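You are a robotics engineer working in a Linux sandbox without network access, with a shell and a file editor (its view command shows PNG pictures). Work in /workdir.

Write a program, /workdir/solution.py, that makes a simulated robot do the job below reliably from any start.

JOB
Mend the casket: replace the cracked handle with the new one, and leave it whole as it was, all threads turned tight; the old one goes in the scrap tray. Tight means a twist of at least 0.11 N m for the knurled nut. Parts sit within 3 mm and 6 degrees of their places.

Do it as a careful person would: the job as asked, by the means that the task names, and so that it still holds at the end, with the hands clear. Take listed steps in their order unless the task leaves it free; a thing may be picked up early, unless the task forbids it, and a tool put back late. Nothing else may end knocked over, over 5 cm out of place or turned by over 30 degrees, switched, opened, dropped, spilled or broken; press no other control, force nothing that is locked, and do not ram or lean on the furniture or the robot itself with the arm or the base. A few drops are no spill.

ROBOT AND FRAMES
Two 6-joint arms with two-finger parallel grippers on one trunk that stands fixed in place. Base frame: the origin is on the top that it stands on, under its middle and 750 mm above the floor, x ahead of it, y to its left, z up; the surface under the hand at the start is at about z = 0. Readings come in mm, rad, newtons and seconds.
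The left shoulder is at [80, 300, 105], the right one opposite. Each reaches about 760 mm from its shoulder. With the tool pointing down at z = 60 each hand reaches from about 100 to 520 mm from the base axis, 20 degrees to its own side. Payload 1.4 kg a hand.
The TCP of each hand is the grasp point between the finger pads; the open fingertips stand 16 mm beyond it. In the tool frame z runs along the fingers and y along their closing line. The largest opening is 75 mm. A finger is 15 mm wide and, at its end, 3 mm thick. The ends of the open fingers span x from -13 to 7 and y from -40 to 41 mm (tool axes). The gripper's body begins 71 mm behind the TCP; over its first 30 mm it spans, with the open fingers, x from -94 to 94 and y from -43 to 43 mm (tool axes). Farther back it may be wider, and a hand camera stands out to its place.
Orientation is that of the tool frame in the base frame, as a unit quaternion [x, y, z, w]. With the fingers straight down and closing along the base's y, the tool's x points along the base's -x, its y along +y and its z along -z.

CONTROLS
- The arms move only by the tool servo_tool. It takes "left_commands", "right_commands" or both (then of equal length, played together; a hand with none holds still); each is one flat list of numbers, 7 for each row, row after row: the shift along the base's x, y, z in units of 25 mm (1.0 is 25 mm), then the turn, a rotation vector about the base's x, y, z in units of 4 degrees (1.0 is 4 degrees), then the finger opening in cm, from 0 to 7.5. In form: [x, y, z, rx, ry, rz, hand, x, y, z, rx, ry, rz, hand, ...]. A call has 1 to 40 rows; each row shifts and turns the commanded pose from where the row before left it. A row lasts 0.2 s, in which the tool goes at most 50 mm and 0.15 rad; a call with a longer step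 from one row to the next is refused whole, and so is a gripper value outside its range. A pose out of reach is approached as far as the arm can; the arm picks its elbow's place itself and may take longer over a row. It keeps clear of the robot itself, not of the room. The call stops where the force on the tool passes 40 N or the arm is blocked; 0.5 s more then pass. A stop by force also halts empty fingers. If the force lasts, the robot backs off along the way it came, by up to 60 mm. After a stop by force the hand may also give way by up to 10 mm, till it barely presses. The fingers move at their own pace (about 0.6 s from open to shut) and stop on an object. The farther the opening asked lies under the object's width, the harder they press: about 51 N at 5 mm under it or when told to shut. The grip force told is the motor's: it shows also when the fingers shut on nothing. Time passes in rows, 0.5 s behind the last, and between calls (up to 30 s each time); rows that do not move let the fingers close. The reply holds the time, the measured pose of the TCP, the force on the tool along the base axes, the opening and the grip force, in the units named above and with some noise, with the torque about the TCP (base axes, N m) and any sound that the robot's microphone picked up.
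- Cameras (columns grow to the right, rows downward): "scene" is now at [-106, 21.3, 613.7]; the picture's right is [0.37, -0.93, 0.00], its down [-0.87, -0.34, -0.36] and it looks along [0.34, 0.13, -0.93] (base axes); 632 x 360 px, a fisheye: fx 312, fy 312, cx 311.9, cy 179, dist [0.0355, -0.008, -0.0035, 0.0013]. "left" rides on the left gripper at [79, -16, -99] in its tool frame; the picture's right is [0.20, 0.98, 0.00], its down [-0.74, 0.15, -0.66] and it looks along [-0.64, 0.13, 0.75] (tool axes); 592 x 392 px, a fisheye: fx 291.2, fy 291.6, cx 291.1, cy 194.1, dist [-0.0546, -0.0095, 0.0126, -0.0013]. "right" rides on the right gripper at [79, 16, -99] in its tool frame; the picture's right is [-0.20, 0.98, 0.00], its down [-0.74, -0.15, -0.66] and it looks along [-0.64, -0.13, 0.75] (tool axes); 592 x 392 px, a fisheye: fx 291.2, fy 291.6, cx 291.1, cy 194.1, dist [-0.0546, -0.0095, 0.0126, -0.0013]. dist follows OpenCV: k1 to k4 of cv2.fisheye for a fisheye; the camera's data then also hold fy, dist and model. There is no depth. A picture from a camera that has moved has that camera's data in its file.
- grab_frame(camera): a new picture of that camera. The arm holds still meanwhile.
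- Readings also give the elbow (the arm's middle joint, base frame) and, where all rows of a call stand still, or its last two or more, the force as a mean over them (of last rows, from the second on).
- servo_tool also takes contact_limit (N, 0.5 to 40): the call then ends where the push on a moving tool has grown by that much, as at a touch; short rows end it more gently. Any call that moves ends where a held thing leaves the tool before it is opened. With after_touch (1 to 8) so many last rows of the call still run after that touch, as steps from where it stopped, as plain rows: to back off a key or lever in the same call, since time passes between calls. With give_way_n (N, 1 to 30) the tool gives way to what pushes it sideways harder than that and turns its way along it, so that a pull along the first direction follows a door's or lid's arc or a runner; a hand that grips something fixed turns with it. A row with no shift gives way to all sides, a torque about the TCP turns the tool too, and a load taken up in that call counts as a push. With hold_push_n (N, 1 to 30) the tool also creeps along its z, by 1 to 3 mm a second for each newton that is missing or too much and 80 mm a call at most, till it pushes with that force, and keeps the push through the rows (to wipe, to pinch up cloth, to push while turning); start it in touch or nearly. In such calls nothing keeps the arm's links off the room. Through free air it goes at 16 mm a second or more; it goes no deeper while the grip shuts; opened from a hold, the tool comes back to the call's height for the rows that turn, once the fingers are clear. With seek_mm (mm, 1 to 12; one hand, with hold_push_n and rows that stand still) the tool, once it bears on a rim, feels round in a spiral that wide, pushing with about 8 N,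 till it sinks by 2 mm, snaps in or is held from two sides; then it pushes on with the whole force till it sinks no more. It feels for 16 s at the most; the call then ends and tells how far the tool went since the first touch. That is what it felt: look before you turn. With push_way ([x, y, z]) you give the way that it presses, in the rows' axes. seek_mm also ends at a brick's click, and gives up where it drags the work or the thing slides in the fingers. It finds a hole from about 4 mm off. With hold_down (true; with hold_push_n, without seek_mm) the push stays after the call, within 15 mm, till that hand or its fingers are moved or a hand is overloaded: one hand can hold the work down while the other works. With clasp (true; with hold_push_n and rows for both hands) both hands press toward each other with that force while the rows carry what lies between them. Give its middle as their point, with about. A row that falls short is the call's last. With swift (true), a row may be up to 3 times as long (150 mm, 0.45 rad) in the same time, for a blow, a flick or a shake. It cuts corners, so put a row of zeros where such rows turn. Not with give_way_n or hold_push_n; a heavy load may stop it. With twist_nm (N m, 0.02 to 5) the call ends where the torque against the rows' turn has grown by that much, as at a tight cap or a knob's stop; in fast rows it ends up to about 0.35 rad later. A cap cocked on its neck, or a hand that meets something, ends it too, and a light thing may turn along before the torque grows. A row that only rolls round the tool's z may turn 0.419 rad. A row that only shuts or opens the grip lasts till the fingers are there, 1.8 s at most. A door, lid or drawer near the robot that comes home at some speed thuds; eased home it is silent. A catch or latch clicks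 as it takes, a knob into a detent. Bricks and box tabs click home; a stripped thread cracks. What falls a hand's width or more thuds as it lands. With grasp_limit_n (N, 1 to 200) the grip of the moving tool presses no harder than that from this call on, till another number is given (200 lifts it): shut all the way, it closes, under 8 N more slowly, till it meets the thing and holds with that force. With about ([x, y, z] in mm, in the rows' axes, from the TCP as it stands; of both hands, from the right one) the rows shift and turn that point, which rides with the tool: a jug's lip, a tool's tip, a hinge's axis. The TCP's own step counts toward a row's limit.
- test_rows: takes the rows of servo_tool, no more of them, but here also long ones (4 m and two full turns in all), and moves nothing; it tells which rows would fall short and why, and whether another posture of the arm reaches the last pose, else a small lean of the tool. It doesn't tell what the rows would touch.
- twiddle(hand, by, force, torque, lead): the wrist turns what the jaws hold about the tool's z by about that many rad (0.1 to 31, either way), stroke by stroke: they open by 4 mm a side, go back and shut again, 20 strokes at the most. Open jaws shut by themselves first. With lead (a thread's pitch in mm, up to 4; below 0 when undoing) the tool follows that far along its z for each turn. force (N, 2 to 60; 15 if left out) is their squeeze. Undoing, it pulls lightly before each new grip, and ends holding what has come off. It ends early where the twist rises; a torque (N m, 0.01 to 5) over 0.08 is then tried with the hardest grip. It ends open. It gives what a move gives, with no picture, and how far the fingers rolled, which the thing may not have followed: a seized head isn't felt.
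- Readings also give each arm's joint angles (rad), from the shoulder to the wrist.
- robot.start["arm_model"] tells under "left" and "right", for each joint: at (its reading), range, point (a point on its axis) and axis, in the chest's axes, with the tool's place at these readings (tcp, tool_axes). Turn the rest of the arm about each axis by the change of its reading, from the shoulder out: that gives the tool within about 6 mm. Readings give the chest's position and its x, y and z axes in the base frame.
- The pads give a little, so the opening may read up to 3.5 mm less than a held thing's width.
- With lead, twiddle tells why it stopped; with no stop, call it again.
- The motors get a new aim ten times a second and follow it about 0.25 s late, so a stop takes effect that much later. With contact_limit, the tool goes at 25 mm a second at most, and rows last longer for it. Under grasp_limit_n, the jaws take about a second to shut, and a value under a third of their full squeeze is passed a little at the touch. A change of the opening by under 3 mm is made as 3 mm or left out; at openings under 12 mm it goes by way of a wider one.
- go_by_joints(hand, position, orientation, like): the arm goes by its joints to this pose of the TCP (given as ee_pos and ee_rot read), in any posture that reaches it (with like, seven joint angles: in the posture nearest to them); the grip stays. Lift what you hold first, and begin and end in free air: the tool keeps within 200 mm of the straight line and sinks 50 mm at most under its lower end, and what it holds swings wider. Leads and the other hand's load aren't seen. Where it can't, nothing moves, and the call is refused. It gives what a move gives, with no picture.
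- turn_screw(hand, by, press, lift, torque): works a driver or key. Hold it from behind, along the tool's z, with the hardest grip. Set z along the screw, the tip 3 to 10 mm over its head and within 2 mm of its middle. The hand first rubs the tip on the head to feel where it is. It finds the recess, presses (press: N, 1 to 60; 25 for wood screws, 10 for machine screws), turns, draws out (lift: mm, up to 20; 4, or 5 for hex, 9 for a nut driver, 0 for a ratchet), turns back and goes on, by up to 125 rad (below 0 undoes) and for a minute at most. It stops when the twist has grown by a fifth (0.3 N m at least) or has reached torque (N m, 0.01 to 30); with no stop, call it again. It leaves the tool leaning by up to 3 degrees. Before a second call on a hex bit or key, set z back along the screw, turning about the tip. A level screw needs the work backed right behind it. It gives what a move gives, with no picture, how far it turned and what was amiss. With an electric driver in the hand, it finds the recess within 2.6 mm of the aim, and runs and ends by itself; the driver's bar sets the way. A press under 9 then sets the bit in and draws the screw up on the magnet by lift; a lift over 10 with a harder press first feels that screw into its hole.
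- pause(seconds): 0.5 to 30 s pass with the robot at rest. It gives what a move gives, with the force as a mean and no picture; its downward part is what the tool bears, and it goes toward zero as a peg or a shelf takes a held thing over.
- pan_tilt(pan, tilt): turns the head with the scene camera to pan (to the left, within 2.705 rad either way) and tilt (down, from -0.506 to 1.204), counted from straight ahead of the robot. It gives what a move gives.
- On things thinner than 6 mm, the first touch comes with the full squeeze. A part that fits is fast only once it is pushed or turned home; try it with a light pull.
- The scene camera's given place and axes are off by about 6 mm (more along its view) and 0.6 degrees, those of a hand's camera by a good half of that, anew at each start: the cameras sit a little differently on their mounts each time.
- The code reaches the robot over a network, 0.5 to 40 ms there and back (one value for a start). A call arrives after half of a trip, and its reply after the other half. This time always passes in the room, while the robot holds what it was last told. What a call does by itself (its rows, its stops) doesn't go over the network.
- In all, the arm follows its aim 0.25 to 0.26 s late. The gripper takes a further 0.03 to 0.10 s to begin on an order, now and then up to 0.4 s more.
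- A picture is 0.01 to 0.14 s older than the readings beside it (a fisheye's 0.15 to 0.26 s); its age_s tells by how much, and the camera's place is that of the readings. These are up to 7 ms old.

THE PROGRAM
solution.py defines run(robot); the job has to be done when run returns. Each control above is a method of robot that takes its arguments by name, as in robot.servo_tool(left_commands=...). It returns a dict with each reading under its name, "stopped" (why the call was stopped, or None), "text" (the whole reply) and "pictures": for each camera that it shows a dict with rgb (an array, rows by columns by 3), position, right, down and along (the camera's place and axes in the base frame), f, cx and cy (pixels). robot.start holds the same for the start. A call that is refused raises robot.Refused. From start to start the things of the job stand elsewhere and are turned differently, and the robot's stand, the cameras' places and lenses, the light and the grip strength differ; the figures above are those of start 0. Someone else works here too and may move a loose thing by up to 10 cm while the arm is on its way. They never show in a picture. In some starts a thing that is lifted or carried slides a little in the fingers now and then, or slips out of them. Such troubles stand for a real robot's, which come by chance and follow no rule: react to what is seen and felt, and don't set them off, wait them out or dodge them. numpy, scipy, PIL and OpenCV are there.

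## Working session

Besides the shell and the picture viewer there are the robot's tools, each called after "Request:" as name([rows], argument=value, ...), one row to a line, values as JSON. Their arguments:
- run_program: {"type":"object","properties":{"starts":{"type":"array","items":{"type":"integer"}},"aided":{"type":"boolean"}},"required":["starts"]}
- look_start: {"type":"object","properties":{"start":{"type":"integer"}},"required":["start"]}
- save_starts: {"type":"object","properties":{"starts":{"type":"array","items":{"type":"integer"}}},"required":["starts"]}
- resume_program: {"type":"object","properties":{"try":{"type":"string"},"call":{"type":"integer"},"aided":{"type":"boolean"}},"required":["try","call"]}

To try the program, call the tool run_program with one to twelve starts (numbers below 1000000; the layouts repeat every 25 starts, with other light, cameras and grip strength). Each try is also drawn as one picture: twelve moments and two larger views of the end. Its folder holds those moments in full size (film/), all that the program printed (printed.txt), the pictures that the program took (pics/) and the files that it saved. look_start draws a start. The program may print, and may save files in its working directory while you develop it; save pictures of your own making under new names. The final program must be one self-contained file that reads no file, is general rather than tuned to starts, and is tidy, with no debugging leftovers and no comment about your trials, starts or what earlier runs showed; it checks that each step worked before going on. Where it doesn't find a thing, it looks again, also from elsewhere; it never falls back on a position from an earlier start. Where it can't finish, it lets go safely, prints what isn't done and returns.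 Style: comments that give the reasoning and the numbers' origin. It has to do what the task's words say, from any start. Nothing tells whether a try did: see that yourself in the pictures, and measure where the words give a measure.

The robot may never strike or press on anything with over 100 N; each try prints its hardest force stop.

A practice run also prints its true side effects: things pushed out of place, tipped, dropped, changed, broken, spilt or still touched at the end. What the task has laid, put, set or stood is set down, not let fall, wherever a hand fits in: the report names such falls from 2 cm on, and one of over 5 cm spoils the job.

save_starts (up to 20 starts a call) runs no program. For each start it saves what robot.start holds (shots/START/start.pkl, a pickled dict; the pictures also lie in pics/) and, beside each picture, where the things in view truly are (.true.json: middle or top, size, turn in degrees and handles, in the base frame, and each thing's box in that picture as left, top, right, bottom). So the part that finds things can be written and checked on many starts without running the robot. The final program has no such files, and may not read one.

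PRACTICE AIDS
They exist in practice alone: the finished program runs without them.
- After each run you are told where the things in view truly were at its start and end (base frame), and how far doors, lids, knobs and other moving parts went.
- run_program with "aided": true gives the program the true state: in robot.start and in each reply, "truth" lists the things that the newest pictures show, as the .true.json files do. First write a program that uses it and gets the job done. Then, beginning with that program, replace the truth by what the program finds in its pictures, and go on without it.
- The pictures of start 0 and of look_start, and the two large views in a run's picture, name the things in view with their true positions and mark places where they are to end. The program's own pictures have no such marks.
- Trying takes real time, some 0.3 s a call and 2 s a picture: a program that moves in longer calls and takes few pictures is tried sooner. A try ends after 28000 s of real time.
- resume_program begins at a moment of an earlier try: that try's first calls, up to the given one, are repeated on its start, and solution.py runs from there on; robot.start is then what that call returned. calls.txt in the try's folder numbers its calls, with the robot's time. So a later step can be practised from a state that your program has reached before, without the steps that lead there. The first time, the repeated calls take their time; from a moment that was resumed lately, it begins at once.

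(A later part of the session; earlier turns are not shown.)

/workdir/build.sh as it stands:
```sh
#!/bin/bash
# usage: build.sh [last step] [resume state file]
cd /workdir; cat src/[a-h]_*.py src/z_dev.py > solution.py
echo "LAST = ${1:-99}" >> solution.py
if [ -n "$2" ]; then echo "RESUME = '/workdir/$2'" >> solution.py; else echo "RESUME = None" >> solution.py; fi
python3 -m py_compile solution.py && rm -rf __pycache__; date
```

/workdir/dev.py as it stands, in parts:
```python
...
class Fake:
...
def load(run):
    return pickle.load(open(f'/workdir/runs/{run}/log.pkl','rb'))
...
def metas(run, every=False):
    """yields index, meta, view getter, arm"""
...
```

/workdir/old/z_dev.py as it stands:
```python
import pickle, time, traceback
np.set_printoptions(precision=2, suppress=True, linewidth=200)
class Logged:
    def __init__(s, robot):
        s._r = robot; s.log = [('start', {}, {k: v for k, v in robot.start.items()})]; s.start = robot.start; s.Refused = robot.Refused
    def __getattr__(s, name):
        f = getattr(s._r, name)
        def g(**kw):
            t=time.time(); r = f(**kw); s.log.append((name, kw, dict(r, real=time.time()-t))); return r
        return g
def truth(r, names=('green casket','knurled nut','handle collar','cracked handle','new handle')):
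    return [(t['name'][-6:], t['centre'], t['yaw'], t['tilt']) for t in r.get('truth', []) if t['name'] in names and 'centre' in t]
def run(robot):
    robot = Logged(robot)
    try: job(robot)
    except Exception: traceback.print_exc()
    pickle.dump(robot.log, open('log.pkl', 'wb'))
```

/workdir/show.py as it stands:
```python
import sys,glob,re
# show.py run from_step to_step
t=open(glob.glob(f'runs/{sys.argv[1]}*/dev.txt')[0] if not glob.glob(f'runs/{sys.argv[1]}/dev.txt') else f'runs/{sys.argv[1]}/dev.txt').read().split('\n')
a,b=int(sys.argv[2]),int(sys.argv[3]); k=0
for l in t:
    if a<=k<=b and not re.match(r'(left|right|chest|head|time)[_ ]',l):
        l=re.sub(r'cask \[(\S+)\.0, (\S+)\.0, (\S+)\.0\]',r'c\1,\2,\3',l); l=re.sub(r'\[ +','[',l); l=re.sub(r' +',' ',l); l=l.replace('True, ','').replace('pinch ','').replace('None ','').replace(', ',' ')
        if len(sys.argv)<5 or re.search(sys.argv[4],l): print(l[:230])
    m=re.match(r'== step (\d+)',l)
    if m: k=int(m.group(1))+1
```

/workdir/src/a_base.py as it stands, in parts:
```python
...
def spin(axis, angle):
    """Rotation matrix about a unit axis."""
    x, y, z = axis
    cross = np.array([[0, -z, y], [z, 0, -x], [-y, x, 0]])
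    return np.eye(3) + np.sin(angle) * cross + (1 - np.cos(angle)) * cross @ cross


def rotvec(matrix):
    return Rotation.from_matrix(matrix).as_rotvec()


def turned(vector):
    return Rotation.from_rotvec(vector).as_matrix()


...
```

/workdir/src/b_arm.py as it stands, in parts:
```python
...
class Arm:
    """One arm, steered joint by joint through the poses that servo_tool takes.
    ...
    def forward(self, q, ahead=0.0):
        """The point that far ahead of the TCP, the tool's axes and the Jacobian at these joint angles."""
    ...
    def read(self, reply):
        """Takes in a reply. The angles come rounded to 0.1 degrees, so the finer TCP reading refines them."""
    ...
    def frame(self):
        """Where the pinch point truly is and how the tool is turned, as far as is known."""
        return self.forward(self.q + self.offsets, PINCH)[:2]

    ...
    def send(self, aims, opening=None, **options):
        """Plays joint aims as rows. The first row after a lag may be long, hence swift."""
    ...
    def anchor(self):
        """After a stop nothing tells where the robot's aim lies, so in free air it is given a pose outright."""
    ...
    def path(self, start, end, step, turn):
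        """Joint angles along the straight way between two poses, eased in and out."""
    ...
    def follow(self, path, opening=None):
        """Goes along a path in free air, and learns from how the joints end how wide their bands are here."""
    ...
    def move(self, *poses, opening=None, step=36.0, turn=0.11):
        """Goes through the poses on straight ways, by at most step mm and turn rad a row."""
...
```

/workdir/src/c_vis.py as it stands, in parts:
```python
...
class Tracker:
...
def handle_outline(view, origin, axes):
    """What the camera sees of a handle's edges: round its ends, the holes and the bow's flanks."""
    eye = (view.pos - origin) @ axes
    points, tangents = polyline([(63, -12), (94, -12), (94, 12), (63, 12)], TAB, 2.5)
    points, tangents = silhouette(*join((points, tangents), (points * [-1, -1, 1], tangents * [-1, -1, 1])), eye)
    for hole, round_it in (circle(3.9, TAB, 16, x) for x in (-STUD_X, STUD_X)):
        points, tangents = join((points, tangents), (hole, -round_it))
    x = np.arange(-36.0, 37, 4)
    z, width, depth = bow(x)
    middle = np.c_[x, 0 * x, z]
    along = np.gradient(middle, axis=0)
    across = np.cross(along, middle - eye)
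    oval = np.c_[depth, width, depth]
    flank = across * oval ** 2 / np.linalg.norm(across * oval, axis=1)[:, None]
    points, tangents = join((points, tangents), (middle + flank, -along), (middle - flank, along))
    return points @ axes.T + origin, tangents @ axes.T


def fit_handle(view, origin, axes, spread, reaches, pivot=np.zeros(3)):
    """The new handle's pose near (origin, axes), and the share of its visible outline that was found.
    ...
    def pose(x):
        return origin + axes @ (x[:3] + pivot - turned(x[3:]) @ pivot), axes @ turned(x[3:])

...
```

```bash
cd /workdir && sed -i 's/polyline(\[(63, -12), (94, -12), (94, 12), (63, 12)\], TAB, 2.5)/polyline([(63, -11.9), (93.9, -11.9), (93.9, 11.9), (63, 11.9)], TAB, 2.5)/' src/c_vis.py && cat > an40.py <<'E'
from dev import *
import sys
def check(v,a,held,slide):
    point,tool=a.frame(); origin,axes=point+tool@held[0],tool@held[1]
    pivot=axes.T@(point-origin); fits=[]
    for pitch in (0,0.08,-0.08,0.16,-0.16):
        ax=axes@spin((0,1,0),pitch)
        fits.append(fit_handle(v,point-ax@pivot,ax,[slide,slide,slide,.04,.05,.02],(6,3),pivot))
        if fits[-1][2]>0.75: break
    o,ax,sh=max(fits,key=lambda f:f[2])
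    return (tool.T@(o-point),tool.T@ax),o,ax,sh,len(fits)
for run in sys.argv[1:]:
    held=None; rows=[]
    for i,m,v,a in metas(run):
        if m['tag']=='handle over': held=m['held']
        if held is not None and m['width']<20 and m['tag'] in('handle over','lining up','lowered'):
            v=v()
            held,o,ax,sh,n=check(v,a,held,2 if m['tag']=='handle over' else 0.02)
            bad=[check(v,a,(held[0]+d,held[1]),0.02)[3] for d in ([1,0,0],[3,0,0],[0,0,3])]
            t=[t for t in m['truth'] if t['name']=='new handle']
            hole=held[0]+held[1]@[-80,0,5]
            rows.append([i,*hole,sh,n,np.degrees(np.arccos(ax[2,2])),t[0]['tilt'] if t else -1,(o+17.5*ax[:,2])[2]-t[0]['centre'][2] if t else 0,*bad])
    rows=np.array(rows)
    if len(rows):
        print(run,len(rows),'min share',rows[:,4].min().round(2),'z',rows[:,8].mean().round(2)); 
        for r in rows[sorted(set([0,len(rows)//2,len(rows)-1]))]: print('   ',int(r[0]),r[1:4].round(1),r[4:].round(2))
E
python3 an40.py 021_start100 021_start111 021_start101 021_start20  020_start21 021_start23 021_start105| cut -c1-100
```

```text
021_start100 27 min share 0.67 z 0.08
    229 [54.2 -0.4 18.8] [ 0.91  1.    1.11  2.   -0.29  0.68  0.57  0.67]
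    303 [49.7 -0.  28.7] [0.79 1.   3.   4.   0.03 0.66 0.53 0.79]
    384 [43.7  0.1 37.2] [0.67 5.   7.34 7.   1.89 0.67 0.63 0.76]
021_start111 54 min share 0.63 z -0.1
    245 [53.6 -1.  12.9] [ 0.79  1.    1.9   1.   -0.45  0.64  0.53  0.52]
    402 [53.6 -0.1 12.8] [ 0.63  5.    1.31  1.   -0.38  0.58  0.58  0.48]
    567 [52.5 -0.1 16.7] [ 0.66  5.    0.97  1.   -0.36  0.6   0.54  0.63]
021_start101 15 min share 0.7 z -0.39
    239 [55.6 -0.6  7.9] [ 0.89  1.    0.99  1.   -0.58  0.6   0.53  0.55]
    278 [55.5 -0.3  8.4] [ 0.84  1.    1.73  2.   -0.26  0.56  0.44  0.53]
    320 [55.4 -0.1  9.5] [ 0.72  5.    1.14  1.   -0.38  0.57  0.48  0.47]
021_start20 12 min share 0.7 z -0.51
    246 [53.8  0.2  9.5] [ 0.87  1.    0.49  1.   -0.35  0.62  0.47  0.49]
    271 [53.8  0.3  9.4] [ 0.77  1.    0.21  1.   -0.79  0.53  0.46  0.55]
    298 [53.7  0.5 10.3] [0.78 1.   1.24 1.   0.04 0.56 0.45 0.52]
020_start21 13 min share 0.66 z -1.2
    230 [49.  -0.7 20.3] [ 0.81  1.    1.    1.   -0.9   0.72  0.55  0.73]
    256 [49.  -0.4 20.3] [ 0.77  1.    1.99  1.   -1.28  0.76  0.52  0.77]
    278 [48.9 -0.2 20.7] [ 0.66  5.    2.48  1.   -1.19  0.74  0.55  0.76]
021_start23 7 min share 0.73 z 0.08
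    244 [52.7  0.  17.4] [0.86 1.   1.4  2.   0.06 0.66 0.54 0.64]
    261 [52.7 -0.1 17.4] [0.8  1.   1.91 2.   0.49 0.58 0.51 0.59]
    275 [52.7 -0.1 17.4] [0.73 5.   1.99 2.   0.16 0.62 0.55 0.56]
021_start105 18 min share 0.8 z -0.88
    232 [52.3 -0.4 19.5] [ 0.96  1.    0.76  1.   -0.89  0.69  0.62  0.66]
    269 [52.3 -0.  19.5] [ 0.82  1.    1.76  2.   -0.61  0.69  0.55  0.63]
    326 [52.6  0.1 18.8] [ 0.8   1.    3.8   3.   -0.88  0.67  0.53  0.57]
```

```bash
cd /workdir && python3 show.py 021_start101 10 10 | grep -v "sink" | grep -B7 -A2 Trouble | cut -c1-170; python3 - <<'E'
from dev import *
log=load('021_start101')
for i,(n,kw,r) in enumerate(log):
    if r.get('stopped') or (n=='servo_tool' and 'out of reach' in r['text']):
        print(i,n,len(kw.get('left_commands',[]))//7,r['stopped'],[l[:400] for l in r['text'].split('\n') if 'reach' in l],r['left_joint angles'],r['left_ee_pos'],r['left_ft_force'])
a=Arm(Fake(log[0][2]),'left'); print(a.low,a.high)
E
```

```text
 error [-5.14 -2.86 2. ] -0.0 [88.74] drift [-12.56 -7.91 -5.42]
782 t1152 lining up (570 0 0 3) [84. 8.1 102. ] w 23.3 F [-0.1 -0.1 0.6] Mz 0.04 c379,110,42 -71.0 0 col[80 0 71]-73/0 nut[84 8 101]-75/4
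 in hand [-0.25 1.25 -0.04] [0.41]
 error [-7.48 0.89 2. ] -0.0 [94.12] drift [-2.93 -6.24 -1.31]
789 t1165 lining up (569 3 0 3) [86. 9.7 102.1] w 23.3 F [-6.3 3.8 -5. ] Mz 0.05 c379,110,42 -71.0 0 col[80 0 71]-73/0 nut[86 10 101]-75/5
 in hand [-0.41 1.38 -0.06] [0.39]
 error [-9.5 2.41 2. ] -0.0 [94.15] drift [-9.71 -7.28 -1.49]
Trouble: the left arm was stopped: out of reach
 touch 1.6 [-2.5 0.2 4.5]
 touch 0.2 [-6.2 0.9 5. ]
Trouble in letting go: the left arm was stopped: stopped in row 1 (left hand): the force on the tool passed its limit at 40 N (the readings are from after the stop); the 
812 t1186 over (575 1 4 3) [51.4 41.4 109.9] w 38.5 F [-0.9 1.4 2.2] Mz -0.03 c379,110,42 -71.0 0 nut[33 40 69]-75/0
 sight nut [] 0.16701454
--
 error [-2.55 2.25 2. ] -0.0 [90.43] drift [5.03 3.24 4.58]
881 t1272 lining up (566 4 0 3) [90.9 7.8 106.3] w 23.7 F [-3.4 3.1 -2.8] Mz 0.02 c379,110,42 -71.0 0 col[80 0 71]-73/0 nut[92 9 105]-73/3
 in hand [0.61 0.23 -0.13] [0.49]
 error [-11.59 8.43 2. ] -0.0 [98.08] drift [9.31 4.05 4.4 ]
889 t1285 lining up (592 3 1 3) [87.1 5.2 104.7] w 23.7 F [-2.6 1.9 -0.5] Mz 0.06 c379,110,42 -71.0 0 col[80 0 71]-73/0 nut[89 6 103]-73/0
 in hand [-0.03 0.12 0. ] [0.48]
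 error [-7.53 5.39 2. ] -0.0 [96.36] drift [14.83 3.14 4.65]
Trouble: the left arm was stopped: out of reach
 touch 3.1 [-5.1 2.5 1. ]
 touch 0.3 [-4.5 1.8 4.5]
--
 error [-3.54 1.12 2. ] -0.0 [88.02] drift [9.42 3.7 2.08]
980 t1406 lining up (579 10 1 3) [86.3 4.5 99.4] w 23.3 F [-1.4 1.8 0.1] Mz 0.06 c378,110,42 -71.0 0 col[81 1 71]-73/0 nut[86 5 97]-74/0
 in hand [0.15 -0.32 -0.02] [0.39]
 error [-5.38 4.01 2. ] -0.0 [90.34] drift [9.79 3.99 4.79]
987 t1418 lining up (526 3 0 3) [105. 17. 115.2] w 23.3 F [-5.2 3.4 -2.4] Mz 0.05 c378,110,42 -71.0 0 nut[105 18 112]-74/5
 in hand [1.08 0.01 -0.25] [0.42]
 error [-24.05 18.25 2. ] -0.0 [106.12] drift [28.38 2.97 6.46]
Trouble: the left arm was stopped: out of reach
 touch 2.3 [-3.6 1.8 0. ]
 touch 0.5 [-6.9 3.5 3.2]
791 servo_tool 9 None ['left hand out of reach, approached as far as the arm can: row 1 (row 1: joint 4 at its end (1 is at the shoulder); short by 8.0 mm and 0.035 rad)'] [0.6, 0.881, 0.0, 0.649, 1.515, 1.491, 0.038] [418.9, 36.2, 99.7] [8.1, -6.8, 5.6]
806 servo_tool 1 stopped in row 1 (left hand): the force on the tool passed its limit at 40 N (the readings are from after the stop); the commanded pose is now the measured one [] [0.513, 0.75, 0.0, 0.969, 1.36, 1.569, -0.058] [428.9, 94.3, 78.4] [-0.4, -0.1, 2.4]
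892 servo_tool 9 None ['left hand out of reach, approached as far as the arm can: row 1 (row 1: joint 4 at its end (1 is at the shoulder); short by 5.0 mm and 0.035 rad)'] [0.644, 0.852, 0.0, 0.674, 1.515, 1.569, 0.061] [411.3, 32.8, 106.8] [6.6, -3.1, 3.4]
989 servo_tool 9 None ['left hand out of reach, approached as far as the arm can: row 1 (row 1: joint 4 at its end (1 is at the shoulder); short by 21.0 mm and 0.087 rad)'] [0.646, 0.923, 0.0, 0.581, 1.511, 1.571, 0.049] [424.4, 22.8, 96.9] [2.9, -1.8, 1.2]
[-2.58 -1.54  0.03 -1.54  0.03 -2.06] [3.02 2.06 3.05 1.54 3.11 2.06]
```

```bash
cd /workdir && for s in 23 108; do python3 show.py 021_start$s 9 10 | grep -v "sink" | grep -B6 Trouble | cut -c1-170; done
```

```text
572 t834 over (656 8 4 2) [49.2 39. 111.9] w 37.0 F [5. -2. 1.9] Mz -0.06 c324,136,42 -113.0 0 col[80 -3 71]-112/0 nut[51 37 69]-128/0
577 t839 shut (558 8 4 2) [50.3 39.5 69.1] w 23.5 F [-2.8 0. -0.1] Mz 0.01 c324,136,42 -113.0 0 col[80 -3 71]-112/0 nut[51 37 69]-128/0
 sight nut [50.94 38.48 62. ] [0.48]
 held [-1.19 -0.18 7.11]
582 t845 lining up (614 0 1 2) [78.7 0.5 94.3] w 23.5 F [-0.5 -0.7 2.3] Mz -0.05 c324,136,42 -113.0 0 col[80 -3 71]-112/0 nut[79 -2 94]-127/0
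 in hand [] 0.256481
Trouble: the nut has slid in the fingers
--
 error [1.09 3.88 2. ] 0.0 [88.25] drift [10.54 -1.15 28.74]
671 t961 lining up (709 10 0 2) [73.2 0.4 92.5] w 23.2 F [-0.7 1.3 -0.7] Mz -0.01 c324,136,42 -113.0 0 col[80 -3 71]-112/0 nut[73 -3 92]-126/6
 in hand [-0.9 -1.08 -0.16] [0.31]
 error [2.48 6.23 2. ] 0.0 [85.55] drift [8.47 -0.32 27.84]
677 t972 lining up (720 14 1 2) [74.9 -1.2 94.8] w 23.2 F [-3.3 2.1 -2.3] Mz 0.04 c324,136,42 -113.0 0 col[80 -3 71]-112/0 nut[75 -4 94]-127/8
 in hand [] 0.26982442
Trouble: the nut has slid in the fingers
 held [-0.2 0.11 8.65]
466 t616 lining up (654 10 2 3) [-79.2 -1.2 94.4] w 23.7 F [5.3 -5.9 2.4] Mz -0.04 c318,74,42 -119.0 0 col[-81 -1 71]-123/0 nut[-80 -2 93]-144/0
 in hand [0.08 0.03 -0. ] [0.31]
 error [-1.63 -0.14 2. ] 0.0 [85.71] drift [11.63 6.15 -4.14]
469 t620 lining up (675 7 1 3) [-80. -0.6 94.7] w 23.7 F [-0.6 0.6 -0.6] Mz 0.05 c318,74,42 -119.0 0 col[-81 -1 71]-123/0 nut[-81 -1 93]-144/0
 in hand [] 0.26879895
Trouble: the nut has slid in the fingers
```

```bash
cd /workdir && python3 an37.py 021_start101 868 892 | grep -v pau | cut -c1-130; python3 an37.py 021_start23 655 676 | grep -v pau| cut -c1-130;  python3 an37.py 021_start101 790 808 | grep -v pau | cut -c1-150
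```

```text
870 ser 9 p [404.4  37.7 106.6] dq [ 1  1 -3  6 -1  1] lag [-3 -4 -5 -3 -4 -5] F [-6.3  4.  -3.8] 23.7 []  
871 ser 9 p [406.6  36.8 109.3] dq [ -1   0 -11  -1  -1  -1] lag [-1 -3  3 -6 -5 -5] F [-1.6  1.3 -0.8] 23.7 []  
872 ser 9 p [407.7  35.8 109.6] dq [-1  1 -2 -4 -2 -1] lag [-2 -4 -6 -5 -3 -4] F [-2.2  1.8 -2.2] 23.7 []  
875 ser 4 p [407.4  35.2 103.6] dq [ 1 15  1  0  1  1] lag [-4 19 -9  3  1 -1] F [-2.7  2.3 -0.5] 23.7 []  
876 ser 9 p [407.8  35.5 108.7] dq [  0  -1 -19  15   3   1] lag [-2 -3 11 -7 -4 -6] F [ 2.9 -1.6  0.6] 23.7 []  
877 ser 9 p [409.5  34.2 112.8] dq [  0   2 -21   7  -1   0] lag [ -2  -5  12 -15  -5  -6] F [-4.7  3.2 -2.7] 23.7 []  
878 ser 9 p [412.4  32.4 115.8] dq [ -1   1 -14  -3  -2  -1] lag [ -1  -4   5 -17  -3  -5] F [-6.2  3.6 -3.2] 23.7 []  
879 ser 9 p [416.1  30.  117. ] dq [  0   0  -6 -14   2  -1] lag [-2 -4 -2 -7 -4 -4] F [-5.7  4.8 -3.8] 23.7 []  
882 ser 8 p [417.6  28.4 106.9] dq [  2  31 -13   3   1   0] lag [-4 20  4  0  1  0] F [-2.5  3.  -2. ] 23.7 []  
883 ser 1 p [417.8  29.  102.5] dq [-2 10  0  0 -1  0] lag [-2 16  4  0  2  0] F [-4.5  2.6 -0.2] 23.7 []  
884 ser 9 p [413.3  31.5 101.9] dq [ 1  2  0 22  0  1] lag [-4 -5 -9 27 -4 -6] F [ 2.8 -2.2  0.2] 23.7 []  
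885 ser 9 p [403.6  38.8 104.3] dq [ 0  0 -6 54 -1 -1] lag [-2 -3 -3 -2 -3 -6] F [ 4.6 -2.6  4.4] 23.7 []  
886 ser 9 p [407.5  35.4 107.6] dq [  1   2 -20  -7   0  -2] lag [-3 -6 11 -8 -3 -4] F [-4.1  3.7 -1.5] 23.7 []  
887 ser 9 p [412.2  31.8 115.4] dq [  0   3 -39   4   1   2] lag [ -3  -6  31 -19  -3  -5] F [-3.3  2.2 -1.5] 23.7 []  
890 ser 7 p [414.   30.3 104.5] dq [  1  36 -19   4   2   1] lag [-3 11 10 -2  0 -1] F [-6.1  4.5 -2.5] 23.7 []  
891 ser 9 p [411.7  31.4 108. ] dq [  1   1 -15  22   0   2] lag [-4 -4  7  0 -4 -6] F [-1.   0.8 -1.8] 23.7 []  
892 ser 9 p [411.3  32.8 106.8] dq [-1 -2 10 -2  4  1] lag [ -2  -1 -19  13  -8  -8] F [ 6.6 -3.1  3.4] 23.7 []  ['as far as the a
655 ser 9 p [359.8 212.5 106.7] dq [ 356  -12  118   34   11 -631] lag [ -9  -8  10 -12   1 -23] F [-3.9  1.4 -1.8] 23.2 []  
656 ser 9 p [359.2 210.8 106.9] dq [ 4  0 -1  1 -2  4] lag [-13  -8  10 -13   2 -24] F [-2.7  1.9 -2.7] 23.2 []  
659 ser 9 p [359.6 212.8 107.1] dq [ 0 -1  2  0 12  2] lag [ -9  -8   8 -11   6 -26] F [-0.2  0.5 -2.5] 23.2 []  
660 ser 9 p [359.7 213.2 107.5] dq [3 0 0 1 9 0] lag [-12  -8  10 -12   1 -29] F [-1.3  1.2 -0.7] 23.2 []  
661 ser 9 p [359.6 211.1 107.3] dq [ 5  0 -1 -2 -3 -1] lag [-13  -8  10 -10   1 -30] F [-1.3  1.8 -1.2] 23.2 []  
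662 ser 9 p [358.8 210.2 107.6] dq [ 4  0  0  2  0 -2] lag [-12  -8   9 -11   1 -29] F [-1.3  0.2 -1.2] 23.2 []  
665 ser 3 p [358.1 209.2 104.8] dq [ 3 14 -4  5  2 14] lag [-11   0  13 -11  -4 -14] F [-4.9  2.3 -1.8] 23.2 []  
666 ser 9 p [357.7 210.9 105.2] dq [ 4 -1  3  2 16  0] lag [-12  -7   7 -11   8 -28] F [-1.   1.8 -1.6] 23.2 []  
667 ser 9 p [358.4 210.7 105.5] dq [ 6  0  0 -2 10 -1] lag [-14  -8   9  -9   2 -27] F [-0.6  1.1 -0.8] 23.2 []  
668 ser 9 p [357.9 209.9 105.7] dq [3 0 0 2 0 0] lag [-11  -8  10 -10   0 -27] F [-1.8  0.5 -2. ] 23.2 []  
669 ser 9 p [357.6 208.  105.4] dq [ 5  0  0 -2 -2  2] lag [-13  -8   9  -8   0 -28] F [-0.5 -0.1  0.4] 23.2 []  
672 ser 9 p [359.2 211.7 106.8] dq [ 3  0 -2  3 30  0] lag [-11  -9  11 -11   8 -27] F [-3.8  3.  -2.7] 23.2 []  
673 ser 9 p [359.4 211.8 107.2] dq [4 0 0 0 9 2] lag [-12  -8   9 -12   4 -28] F [-3.   2.4 -2.2] 23.2 []  
674 ser 9 p [358.8 210.5 107.8] dq [ 6  0 -2  3  2  2] lag [-14  -8  11 -17   1 -31] F [-5.7  2.2 -1.9] 23.2 []  
675 ser 9 p [359.6 208.9 107.3] dq [ 4  0  0 -6  0 -2] lag [-12  -8   9 -15  -1 -30] F [-4.1  2.  -2. ] 23.2 []  
790 ser 6 p [419.4  35.8  99.8] dq [ 590  456 -691  137  -69   22] lag [-3  5  2 10  7  1] F [-10.2   6.2  -4.3] 23.3 []  
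791 ser 9 p [418.9  36.2  99.7] dq [ 0 -5  9 -3  1  1] lag [ -5   4 -20  50 -13   2] F [ 8.1 -6.8  5.6] 23.3 []  ['as far as the arm can: row 1 (row 1
792 ser 4 p [413.6  41.3 111.9] dq [ -4 -75  85 -31  -3   4] lag [ -2 -12 -42  43 -20  -2] F [ 8.8 -5.1  2.9] 23.3 []  
793 ser 5 p [430.3  92.3  82.3] dq [ -78  -67  236 -133   82 -116] lag [ -2 -22 -23  11  -7 -20] F [ 8.6 -5.5  1.6] 23.3 []  
794 ser 3 p [429.2  94.1  81.2] dq [-3 -1  6  2  1  6] lag [ -6  33 -33  48  -7  -2] F [-5.9  2.4 -0.2] 23.3 []  
795 ser 1 p [429.2  94.1  81.1] dq [0 1 0 0 0 0] lag [ -6  39 -32  48  -7  -2] F [-5.7  2.4  0.7] 23.3 []  
796 ser 1 p [429.2  94.2  81. ] dq [0 0 0 0 0 1] lag [ -6  44 -32  47  -7  -3] F [-6.6  3.7  1.1] 23.3 []  
797 ser 1 p [429.3  94.2  80.9] dq [0 0 0 0 0 0] lag [ -5  50 -31  47  -6  -3] F [-4.5  1.6  3.5] 23.3 []  
798 ser 1 p [429.2  94.1  80.7] dq [0 0 0 0 0 1] lag [ -5  55 -31  47  -6  -4] F [-6.4  3.   3.8] 23.3 []  
799 ser 1 p [429.3  94.2  80.7] dq [0 0 0 0 0 1] lag [ -5  59 -30  47  -6  -4] F [-2.5  0.2  4.5] 23.3 []  
800 ser 3 p [429.3  94.4  81.1] dq [-1 -1  0  0  0  6] lag [ -8  34 -27  50  -7  -2] F [-0.1 -1.7  3.4] 23.3 []  
801 ser 1 p [429.1  94.6  81. ] dq [ 0  1 -1  2  0  0] lag [ -8  38 -25  48  -7  -2] F [-7.4  3.   1.3] 23.3 []  
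802 ser 1 p [429.2  94.6  80.9] dq [ 0  3 -5  4  0  0] lag [ -7  41 -20  44  -6  -2] F [-8.9  3.1  1.4] 23.3 []  
803 ser 1 p [429.3  94.6  80.8] dq [0 0 0 0 0 0] lag [ -7  47 -19  43  -6  -2] F [-2.6 -1.   4.3] 23.3 []  
804 ser 1 p [429.4  94.6  80.7] dq [0 0 0 0 1 1] lag [ -7  52 -19  43  -7  -3] F [-4.7  2.5  4.9] 23.3 []  
805 ser 1 p [429.2  94.5  80.6] dq [ 0  1 -1  1 -1  1] lag [ -7  57 -17  42  -6  -3] F [-6.2  0.9  5. ] 23.3 []  
806 ser 1 p [428.9  94.3  78.4] dq [ 0  6 -1  1 -2  1] lag [ -9  -4 -28  50  -5   3] F [-0.4 -0.1  2.4] 36.3 [] stopped in row 1 (left hand): the forc
807 ser 1 p [430.3  96.4  79. ] dq [-3 -1 -1  0  7 -2] lag [ -8  -2 -43  54 -10   5] F [-2.   0.7 -1.3] 49.2 []  
808 ser 6 p [428.4  97.  138.2] dq [   1  -81 -109   96    1    0] lag [-10 -18 -73  77 -11   5] F [-1.2  0.5 -2.8] 49.2 []  
```

```bash
cd /workdir && cat > an41.py <<'E'
from dev import *
import sys
for run in sys.argv[1:]:
    log=load(run); a=Arm(Fake(log[0][2]),'left')
    pos,axes,_=a.forward(a.q); aim=a.q.copy(); groups=[]; last=None
    for i,(n,kw,r) in enumerate(log):
        if r.get('stopped') or 'out of reach' in r.get('text',''): 
            if n=='servo_tool': break
        if n=='servo_tool' and 'left_commands' in kw:
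            R=np.array(kw['left_commands']).reshape(-1,7)
            for row in R:
                pos=pos+25*row[:3]; axes=turned(np.radians(4*row[3:6]))@axes
                for _ in range(2):
                    p,ax,j=a.forward(aim); aim=aim+np.linalg.solve(j,np.r_[pos-p,rotvec(axes@ax.T)])
            q0=a.q.copy(); a.read(r)
            if len(R)==9 and R[1,3:6]@R[2,3:6]<0 and R[3,3:6]@R[2,3:6]<0:
                if last is None or np.abs(a.q-last).max()>0.15: groups.append([])
                last=a.q.copy(); groups[-1].append(np.r_[a.q,(aim-a.q)*1e3,(a.q-q0)*1e3,i])
    print(run)
    for g in groups:
        g=np.array(g); m=np.median(g,0)
        print('  ',int(g[0,-1]),len(g),'q',m[:6].round(2),'lag',m[6:12].round().astype(int),'dq big',g[1:,12:15].mean(0).round(1) if len(g)>1 else '')
E
python3 an41.py 021_start23 021_start100 021_start105 021_start108 021_start101 021_start20
```

```text
021_start23
   253 4 q [0.44 0.26 1.56 1.46 1.5  1.55] lag [ -3  -5   8 -11  -3 -11] dq big [-0.4  0.1  0.4]
   299 18 q [ 0.29  0.36  1.54  1.29  1.49 -0.41] lag [ -4  -6   6  -9  -4 -13] dq big [ 0.3  0.1 -0.3]
   368 27 q [ 0.74  0.38  1.5   1.25  1.48 -0.3 ] lag [ -5  -9  10 -10  -6 -16] dq big [ 0.9 -0.1 -0.3]
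   446 28 q [ 0.72  0.45  1.36  1.39  1.52 -0.04] lag [ -5 -12  15 -10  -3 -19] dq big [ 0.8  0.1 -0.5]
   612 32 q [ 0.36  0.42  1.42  1.44  1.56 -0.63] lag [-11  -8   9  -9   1 -26] dq big [ 2.6 -0.1 -0.2]
   709 33 q [0.21 0.4  1.43 1.43 1.53 0.44] lag [-11  -6   5  -4  -2 -29] dq big [ 1.4 -0.1  0.2]
021_start100
   233 85 q [ 1.01 -0.04  1.93  1.35  1.69 -0.63] lag [ -7   8 -13  -7  -6 -10] dq big [ 2.7 -0.1 -0.2]
021_start105
   236 46 q [ 0.68  0.02  1.86  1.25  1.57 -1.02] lag [ 7  0 -8 -6  2 13] dq big [-1.6 -0.2  0.1]
   357 20 q [ 0.35  0.05  1.86  1.23  1.59 -0.02] lag [10  0 -3  6 -5 14] dq big [-0.7 -0.2  0.2]
   425 47 q [0.87 0.32 1.54 1.26 1.6  0.06] lag [  9   7 -14  10  -5   9] dq big [ 0.1 -0.2  1.8]
   619 7 q [ 0.38  0.07  1.84  1.24  1.61 -0.05] lag [  9   5 -11   8  -2   7] dq big [-0.5  0.3 -0.3]
021_start108
   239 7 q [0.68 0.31 1.47 1.39 1.6  1.7 ] lag [ 4 -4 -1 -7 -8  6] dq big [-0.2  0.1 -0.7]
   287 22 q [ 0.5   0.4   1.48  1.23  1.59 -0.1 ] lag [  4  -6   9 -11  -6   5] dq big [ 0.  -0.2  0. ]
   414 9 q [ 0.96  0.5   1.26  1.32  1.58 -0.25] lag [  2   0   0 -11  -6   3] dq big [ 0.3 -0.2 -0.1]
   467 1 q [0.87 0.55 1.19 1.41 1.59 0.52] lag [  5  -4   6 -11  -7   2] dq big 
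   501 10 q [ 0.94  0.58  1.14  1.42  1.59 -0.02] lag [ 3  2  1 -7 -5  3] dq big [-0.3  0.1 -0.2]
   596 9 q [ 0.5   0.46  1.33  1.38  1.59 -0.08] lag [  2  -7  11 -11  -3   1] dq big [ 0.3 -0.2  0.2]
021_start101
   243 34 q [ 0.5   0.3   1.54  1.17  1.43 -0.74] lag [  0   0  -6 -17  -9  -2] dq big [-0.3  0.1 -0. ]
   346 88 q [ 0.65  0.73  0.94  1.34  1.56 -0.05] lag [ -2   5 -14  10   2  -1] dq big [-0.2 -0.2  1.4]
   583 17 q [ 0.38  0.35  1.56  1.25  1.56 -0.1 ] lag [ -2   4 -11   7   5  -2] dq big [ 0.   0.4 -0.3]
   724 32 q [0.63 0.78 0.79 1.43 1.54 0.03] lag [-5  0 -5 11  6  1] dq big [-1.2  0.5 -7.9]
021_start20
   250 26 q [ 0.86 -0.1   1.96  1.09  1.42 -0.62] lag [  5  -8   5 -14  -8   3] dq big [-0.5  0.1  0.2]
   321 14 q [1.04 0.44 1.4  1.27 1.53 0.  ] lag [  4 -12  10  -7  -2   4] dq big [-0.5 -0.2 -0.1]
   390 13 q [ 0.69 -0.06  1.96  1.21  1.53 -0.05] lag [  4 -11   9  -7  -1   5] dq big [-0.8  0.2 -0. ]
   521 10 q [1.03 0.46 1.32 1.35 1.53 0.09] lag [ 4 -7 10 -7  1  4] dq big [-0.1  0.1 -0.1]
```

```bash
cd /workdir && cat > src/h_exp.py <<'E'
def extra(job):
    a=job.arm
    def probe(tag,n=3):
        base=a.aim.copy(); L=[]
        for _ in range(n):
            a.send([base+np.array([.5,0,0,1,1,1])*s for s in a.DITHER]); L.append((a.aim-a.q)*1e3)
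        print('PROBE',tag,np.mean(L,0).round(0),np.std(L,0).round(1))
    P=np.r_[330,150,130,-0.9,0.2,0]
    a.move(P); probe('first')
    a.astray=True; q=a.q.copy(); a.anchor(); print('moved',((a.q-q)*1e3).round()); probe('anchored')
    for k in range(12):
        a.follow([a.q,*a.path(a.pose(),P+[0,0,0,1.6,0,0],30,0.24)]); a.follow([a.q,*a.path(a.pose(),P+[0,0,0,-1.2,0,0],30,0.24)])
    a.move(P); probe('after strokes')
    a.astray=True; q=a.q.copy(); a.anchor(); print('moved',((a.q-q)*1e3).round()); probe('anchored')
    probe('many dithers',30); probe('after dithers')
    for k in range(5):
        a.move(P+[-100,150,-10,1,0,0]); a.move(P+[50,-100,-10,0,0,0])
    a.move(P); probe('after moves')
    a.astray=True; q=a.q.copy(); a.anchor(); print('moved',((a.q-q)*1e3).round()); probe('anchored')
E
./build.sh -1
```

```text
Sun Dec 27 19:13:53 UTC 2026
```

Request:
run_program(starts=[23,105], aided=true)

```text
start 23: the program ran to its end; ended at 233 s after 91 calls; force stops 0; side effects: none; picture: runs/022_start23/film.png
truly, at the start (base frame, mm): green casket middle [326.0, 136.0, 42.0], turned -113.0 degrees; new handle middle [210.0, -65.0, 18.0], turned 170.0 degrees; handle collar middle [359.0, 209.0, 71.0], turned -113.0 degrees; knurled nut middle [359.0, 209.0, 81.0], turned -113.0 degrees; knurled nut middle [297.0, 62.0, 81.0], turned -113.0 degrees; cracked handle middle [328.0, 135.0, 79.0], turned -113.0 degrees; scrap tray top [158.0, 107.0, 4.0], turned 0.0 degrees; leather rosette middle [367.0, -255.0, 27.0], turned -90.0 degrees; corner guard middle [302.0, -288.0, 21.0], turned 180.0 degrees; peg board middle [307.0, -255.0, 15.0], turned -90.0 degrees; corner guard middle [302.0, -222.0, 21.0], turned 90.0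 degrees; beeswax stick middle [320.0, 420.0, 28.0], turned -82.0 degrees; corner guard middle [242.0, -288.0, 21.0], turned 180.0 degrees; corner guard middle [242.0, -222.0, 21.0], turned 90.0 degrees; red box bag middle [345.0, -480.0, 56.0], turned -90.0 degrees; black spindle nut middle [240.0, 410.0, 8.0], turned -90.0 degrees
truly, at the end (base frame, mm): green casket middle [326.0, 136.0, 42.0], turned -113.0 degrees; new handle middle [210.0, -65.0, 18.0], turned 170.0 degrees; handle collar middle [359.0, 209.0, 71.0], turned -113.0 degrees; knurled nut middle [359.0, 209.0, 81.0], turned -113.0 degrees; knurled nut middle [297.0, 62.0, 81.0], turned -113.0 degrees; cracked handle middle [328.0, 135.0, 79.0], turned -113.0 degrees; scrap tray top [158.0, 107.0, 4.0], turned 0.0 degrees; leather rosette middle [367.0, -255.0, 27.0], turned -90.0 degrees; corner guard middle [302.0, -288.0, 21.0], turned 180.0 degrees; peg board middle [307.0, -255.0, 15.0], turned -90.0 degrees; corner guard middle [302.0, -222.0, 21.0], turned 90.0 degrees; corner guard middle [242.0, -288.0, 21.0], turned 180.0 degrees; corner guard middle [242.0, -222.0, 21.0], turned 90.0 degrees; red box bag middle [345.0, -480.0, 56.0], turned -90.0 degrees; scrap tray middle [158.0, 107.0, 13.0], turned 0.0 degrees; leaflet middle [569.0, 87.0, 133.0], turned -90.0 degrees
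PROBE anchored [-1. -1.  1. -4. -5. -5.] [0.5 0.3 0.4 0.5 0.8 0.7]
real 69 cpu 1 calls 92

start 105: the program ran to its end; ended at 235 s after 91 calls; force stops 0; side effects: none; picture: runs/022_start105/film.png
truly, at the start (base frame, mm): green casket middle [275.0, 139.0, 42.0], turned -97.0 degrees; new handle middle [318.0, -73.0, 18.0], turned 20.0 degrees; handle collar middle [287.0, 218.0, 71.0], turned -97.0 degrees; handle collar middle [266.0, 59.0, 71.0], turned -97.0 degrees; knurled nut middle [287.0, 218.0, 81.0], turned -97.0 degrees; knurled nut middle [266.0, 59.0, 81.0], turned -97.0 degrees; cracked handle middle [276.0, 139.0, 79.0], turned -97.0 degrees; scrap tray top [245.0, 317.0, 4.0], turned -90.0 degrees; corner guard middle [352.0, -238.0, 21.0], turned 180.0 degrees; leather rosette middle [417.0, -205.0, 27.0], turned -90.0 degrees; peg board middle [357.0, -205.0, 15.0], turned -90.0 degrees; red box bag middle [395.0, -430.0, 56.0], turned -90.0 degrees; corner guard middle [292.0, -238.0, 21.0], turned 180.0 degrees; corner guard middle [352.0, -172.0, 21.0], turned 90.0 degrees; scrap tray middle [245.0, 317.0, 13.0], turned -90.0 degrees; corner guard middle [292.0, -172.0, 21.0], turned 90.0 degrees
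truly, at the end (base frame, mm): green casket middle [275.0, 139.0, 42.0], turned -97.0 degrees; new handle middle [318.0, -73.0, 18.0], turned 20.0 degrees; handle collar middle [287.0, 218.0, 71.0], turned -97.0 degrees; handle collar middle [266.0, 59.0, 71.0], turned -97.0 degrees; knurled nut middle [287.0, 218.0, 81.0], turned -97.0 degrees; knurled nut middle [266.0, 59.0, 81.0], turned -97.0 degrees; cracked handle middle [276.0, 139.0, 79.0], turned -97.0 degrees; scrap tray top [245.0, 317.0, 4.0], turned -90.0 degrees; corner guard middle [352.0, -238.0, 21.0], turned 180.0 degrees; leather rosette middle [417.0, -205.0, 27.0], turned -90.0 degrees; peg board middle [357.0, -205.0, 15.0], turned -90.0 degrees; red box bag middle [395.0, -430.0, 56.0], turned -90.0 degrees; corner guard middle [292.0, -238.0, 21.0], turned 180.0 degrees; corner guard middle [352.0, -172.0, 21.0], turned 90.0 degrees; corner guard middle [292.0, -172.0, 21.0], turned 90.0 degrees; scrap tray middle [245.0, 317.0, 13.0], turned -90.0 degrees
PROBE anchored [-0. -0.  0. -5. -3. -3.] [0.1 0.3 0.2 0.4 0.5 0.9]
real 69 cpu 1 calls 92
```

```bash
cd /workdir && grep -hE "PROBE|moved" runs/022_*/dev.txt
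```

```text
PROBE first [  4. -13.   4.  -3.  -7.  -1.] [1.3 0.4 0.3 1.3 0.7 0.9]
moved [ 1. -0.  1. -1.  1.  0.]
PROBE anchored [ 0.  0. -0. -5. -3. -2.] [0.7 0.3 0.2 1.2 0.7 0.8]
PROBE after strokes [  1. -13.   6.  -6.  -2.   4.] [0.7 0.  0.1 1.6 2.5 1.5]
moved [ 1.  0.  0. -0.  0.  1.]
PROBE anchored [ 0. -0. -0. -1. -4. -2.] [0.6 0.2 0.3 2.  0.5 1.5]
PROBE many dithers [ -0.  -0.   4. -11.  -5.  -3.] [1.  0.4 3.1 3.2 0.8 1.1]
PROBE after dithers [  1.  -1.  10. -18.  -5.  -3.] [0.9 0.2 0.1 0.1 0.8 1.2]
PROBE after moves [ -0. -11.  19. -20.  -6.  -3.] [0.5 0.2 0.1 0.7 0.1 0.9]
moved [0. 0. 0. 0. 1. 0.]
PROBE anchored [-0. -0.  0. -5. -3. -3.] [0.1 0.3 0.2 0.4 0.5 0.9]
PROBE first [  1. -14.  11.  -7.  -3.  -2.] [0.1 0.2 0.2 0.2 0.3 0.5]
moved [ 1. -0. -0. -0.  1.  0.]
PROBE anchored [-1.  1. -0. -4. -4. -3.] [0.6 0.1 0.2 0.7 0.6 1.1]
PROBE after strokes [  1. -10.   6.  -7.  -2.  -1.] [1.7 0.2 0.3 0.8 0.8 1.2]
moved [ 1.  0. -0.  0.  1. -1.]
PROBE anchored [-1.  1. -0. -4. -4. -2.] [0.8 0.  0.2 1.  0.5 1.8]
PROBE many dithers [ -2.  -0.   4. -14.  -6. -10.] [1.4 0.5 2.9 4.4 2.2 4.8]
PROBE after dithers [ -3.  -1.  10. -23. -10. -16.] [0.8 0.2 0.6 0.7 0.5 1. ]
PROBE after moves [ -2. -16.  24. -21. -11. -16.] [0.6 0.6 1.  0.3 0.  0.6]
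moved [ 1.  1. -2.  2.  2.  0.]
PROBE anchored [-1. -1.  1. -4. -5. -5.] [0.5 0.3 0.4 0.5 0.8 0.7]
```

```bash
cd /workdir && cat > src/h_exp.py <<'E'
def extra(job):
    a=job.arm; R=job.robot
    def probe(tag,digits,tail,swift=True,n=25):
        a.astray=True; a.anchor()
        base=a.aim.copy(); L=[]; pos,axes,_=a.forward(base)
        for _ in range(n):
            rows=[]
            for s in list(a.DITHER)+[0]*tail:
                p,ax,_=a.forward(base+np.array([0,0,0,1,1,1])*s)
                r=np.round(np.r_[(p-pos)/25,np.degrees(rotvec(ax@axes.T))/4],digits)
                pos=pos+25*r[:3]; axes=turned(np.radians(4*r[3:]))@axes; rows+=[*r,7.5]
            a.read(R.servo_tool(left_commands=[float(v) for v in rows],swift=swift)); L.append((base-a.q)*1e3)
        print('PROBE',tag,(np.mean(L[-3:],0)-np.mean(L[:3],0)).round(0))
    P=np.r_[330,150,130,-0.9,0.2,0]
    a.move(P)
    probe('exact',12,0); probe('3',3,0); probe('2',2,0); probe('tail',12,2); probe('plain',12,0,False)
E
./build.sh -1
```

```text
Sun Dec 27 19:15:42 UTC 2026
```

Request:
run_program(starts=[23], aided=true)

```text
start 23: the program ran to its end; ended at 306 s after 131 calls; force stops 0; side effects: none; picture: runs/023_start23/film.png
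truly, at the start (base frame, mm): green casket middle [326.0, 136.0, 42.0], turned -113.0 degrees; new handle middle [210.0, -65.0, 18.0], turned 170.0 degrees; handle collar middle [359.0, 209.0, 71.0], turned -113.0 degrees; knurled nut middle [359.0, 209.0, 81.0], turned -113.0 degrees; knurled nut middle [297.0, 62.0, 81.0], turned -113.0 degrees; cracked handle middle [328.0, 135.0, 79.0], turned -113.0 degrees; scrap tray top [158.0, 107.0, 4.0], turned 0.0 degrees; leather rosette middle [367.0, -255.0, 27.0], turned -90.0 degrees; corner guard middle [302.0, -288.0, 21.0], turned 180.0 degrees; peg board middle [307.0, -255.0, 15.0], turned -90.0 degrees; corner guard middle [302.0, -222.0, 21.0], turned 90.0 degrees; beeswax stick middle [320.0, 420.0, 28.0], turned -82.0 degrees; corner guard middle [242.0, -288.0, 21.0], turned 180.0 degrees; corner guard middle [242.0, -222.0, 21.0], turned 90.0 degrees; red box bag middle [345.0, -480.0, 56.0], turned -90.0 degrees; black spindle nut middle [240.0, 410.0, 8.0], turned -90.0 degrees
truly, at the end (base frame, mm): green casket middle [326.0, 136.0, 42.0], turned -113.0 degrees; new handle middle [210.0, -65.0, 18.0], turned 170.0 degrees; handle collar middle [359.0, 209.0, 71.0], turned -113.0 degrees; knurled nut middle [359.0, 209.0, 81.0], turned -113.0 degrees; knurled nut middle [297.0, 62.0, 81.0], turned -113.0 degrees; cracked handle middle [328.0, 135.0, 79.0], turned -113.0 degrees; scrap tray top [158.0, 107.0, 4.0], turned 0.0 degrees; leather rosette middle [367.0, -255.0, 27.0], turned -90.0 degrees; corner guard middle [302.0, -288.0, 21.0], turned 180.0 degrees; peg board middle [307.0, -255.0, 15.0], turned -90.0 degrees; corner guard middle [302.0, -222.0, 21.0], turned 90.0 degrees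; corner guard middle [242.0, -288.0, 21.0], turned 180.0 degrees; corner guard middle [242.0, -222.0, 21.0], turned 90.0 degrees; red box bag middle [345.0, -480.0, 56.0], turned -90.0 degrees; scrap tray middle [158.0, 107.0, 13.0], turned 0.0 degrees; leaflet middle [569.0, 87.0, 133.0], turned -90.0 degrees
PROBE plain [-5. -4.  7. -2. -9. -9.]
real 83 cpu 1 calls 132
```

```bash
cd /workdir && grep -hE "PROBE|moved" runs/023_*/dev.txt; sed -n 4,5p runs/023_*/calls.txt | cut -c1-300
```

```text
PROBE exact [-2. -4.  6. -4.  2.  1.]
PROBE 3 [ 1.  2. -4. -6. -4.  0.]
PROBE 2 [ 3.  1. -3.  0.  2.  6.]
PROBE tail [-2. -7. 10. -6.  0. -3.]
PROBE plain [-5. -4.  7. -2. -9. -9.]
4 7.9 s servo_tool
5 10.2 s servo_tool
```

```bash
cd /workdir && rm src/h_exp.py; cat > an42.py <<'E'
import sys,glob,re,pickle,numpy as np
for d in sorted(sum((glob.glob(f'runs/{p}*') for p in sys.argv[1:]),[])):
    try: log=pickle.load(open(d+'/log.pkl','rb'))
    except Exception: continue
    last={}; ev=[]
    for i,(n,kw,r) in enumerate(log):
        ee=np.array(r['left_ee_pos']) if 'left_ee_pos' in r else None
        if n in('grab_frame','start'):
            for t in r.get('truth',[]):
                if 'centre' in t and t['name'] in('new handle','scrap tray','green casket','cracked handle'):
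                    c=np.array(t['centre'])
                    if t['name'] in last and np.linalg.norm(c-last[t['name']][1])>12 and not any(10<log[k][2].get('left_gripper_width',75)<20 for k in range(last[t['name']][0],i+1)):
                        ev.append((last[t['name']][0],i,t['name'],(c-last[t['name']][1]).round().tolist()))
                    last[t['name']]=(i,c)
    sl=[]
    for l in open(d+'/dev.txt'):
        m=re.match(r'\s+in hand \[\s*(\S+)\s+(\S+)\s+(\S+)\s*\] \[\S+\]$',l)
        if m: sl.append(np.hypot(float(m[1]),float(m[2])))
    print(d[5:],ev,'max disc slide',np.round(max(sl),1) if sl else '')
E
python3 an42.py 01[0-9] 02[01] | cut -c1-200
```

```text
Traceback (most recent call last):
  File "/workdir/an42.py", line 16, in <module>
    for l in open(d+'/dev.txt'):
             ~~~~^^^^^^^^^^^^^^
FileNotFoundError: [Errno 2] No such file or directory: 'runs/010_start16/dev.txt'
```

```bash
cd /workdir && sed -i "s#for l in open(d+'/dev.txt'):#for l in (open(d+'/dev.txt') if glob.glob(d+'/dev.txt') else []):#" an42.py; python3 an42.py 00[5-9] 01[0-9] 02[01] | cut -c1-200 | grep -v "\[\] max disc slide $"
```

```text
011_start20 [(117, 120, 'green casket', [-19.0, 10.0, -1.0]), (117, 120, 'cracked handle', [-19.0, 9.0, -1.0])] max disc slide 
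011_start3 [(116, 119, 'green casket', [-6.0, 27.0, -2.0]), (116, 119, 'cracked handle', [-6.0, 27.0, -1.0])] max disc slide 
011_start7 [(124, 127, 'green casket', [-23.0, 11.0, -1.0]), (124, 127, 'cracked handle', [-23.0, 11.0, 0.0])] max disc slide 
012_start0 [(236, 240, 'new handle', [2.0, 1.0, -14.0])] max disc slide 
012_start10 [(193, 196, 'new handle', [14.0, 61.0, 0.0]), (229, 233, 'new handle', [10.0, 17.0, -32.0]), (236, 241, 'new handle', [9.0, 12.0, -4.0])] max disc slide 
012_start30 [(231, 234, 'new handle', [17.0, -4.0, -23.0])] max disc slide 
012_start41 [(252, 255, 'new handle', [8.0, -3.0, -15.0])] max disc slide 
012_start9 [(152, 155, 'green casket', [-24.0, 17.0, -3.0]), (152, 155, 'cracked handle', [-25.0, 16.0, -2.0]), (264, 268, 'new handle', [9.0, 0.0, -17.0]), (268, 271, 'new handle', [26.0, 2.0, -8.0])
020_start10 [] max disc slide 0.7
020_start21 [] max disc slide 0.5
020_start3 [] max disc slide 0.4
020_start41 [] max disc slide 0.5
020_start9 [] max disc slide 0.4
021_start101 [] max disc slide 1.4
021_start102 [] max disc slide 0.5
021_start105 [] max disc slide 0.5
021_start106 [] max disc slide 0.6
021_start108 [] max disc slide 0.6
021_start112 [] max disc slide 0.7
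021_start113 [] max disc slide 0.4
021_start20 [] max disc slide 0.4
021_start23 [] max disc slide 1.4
```

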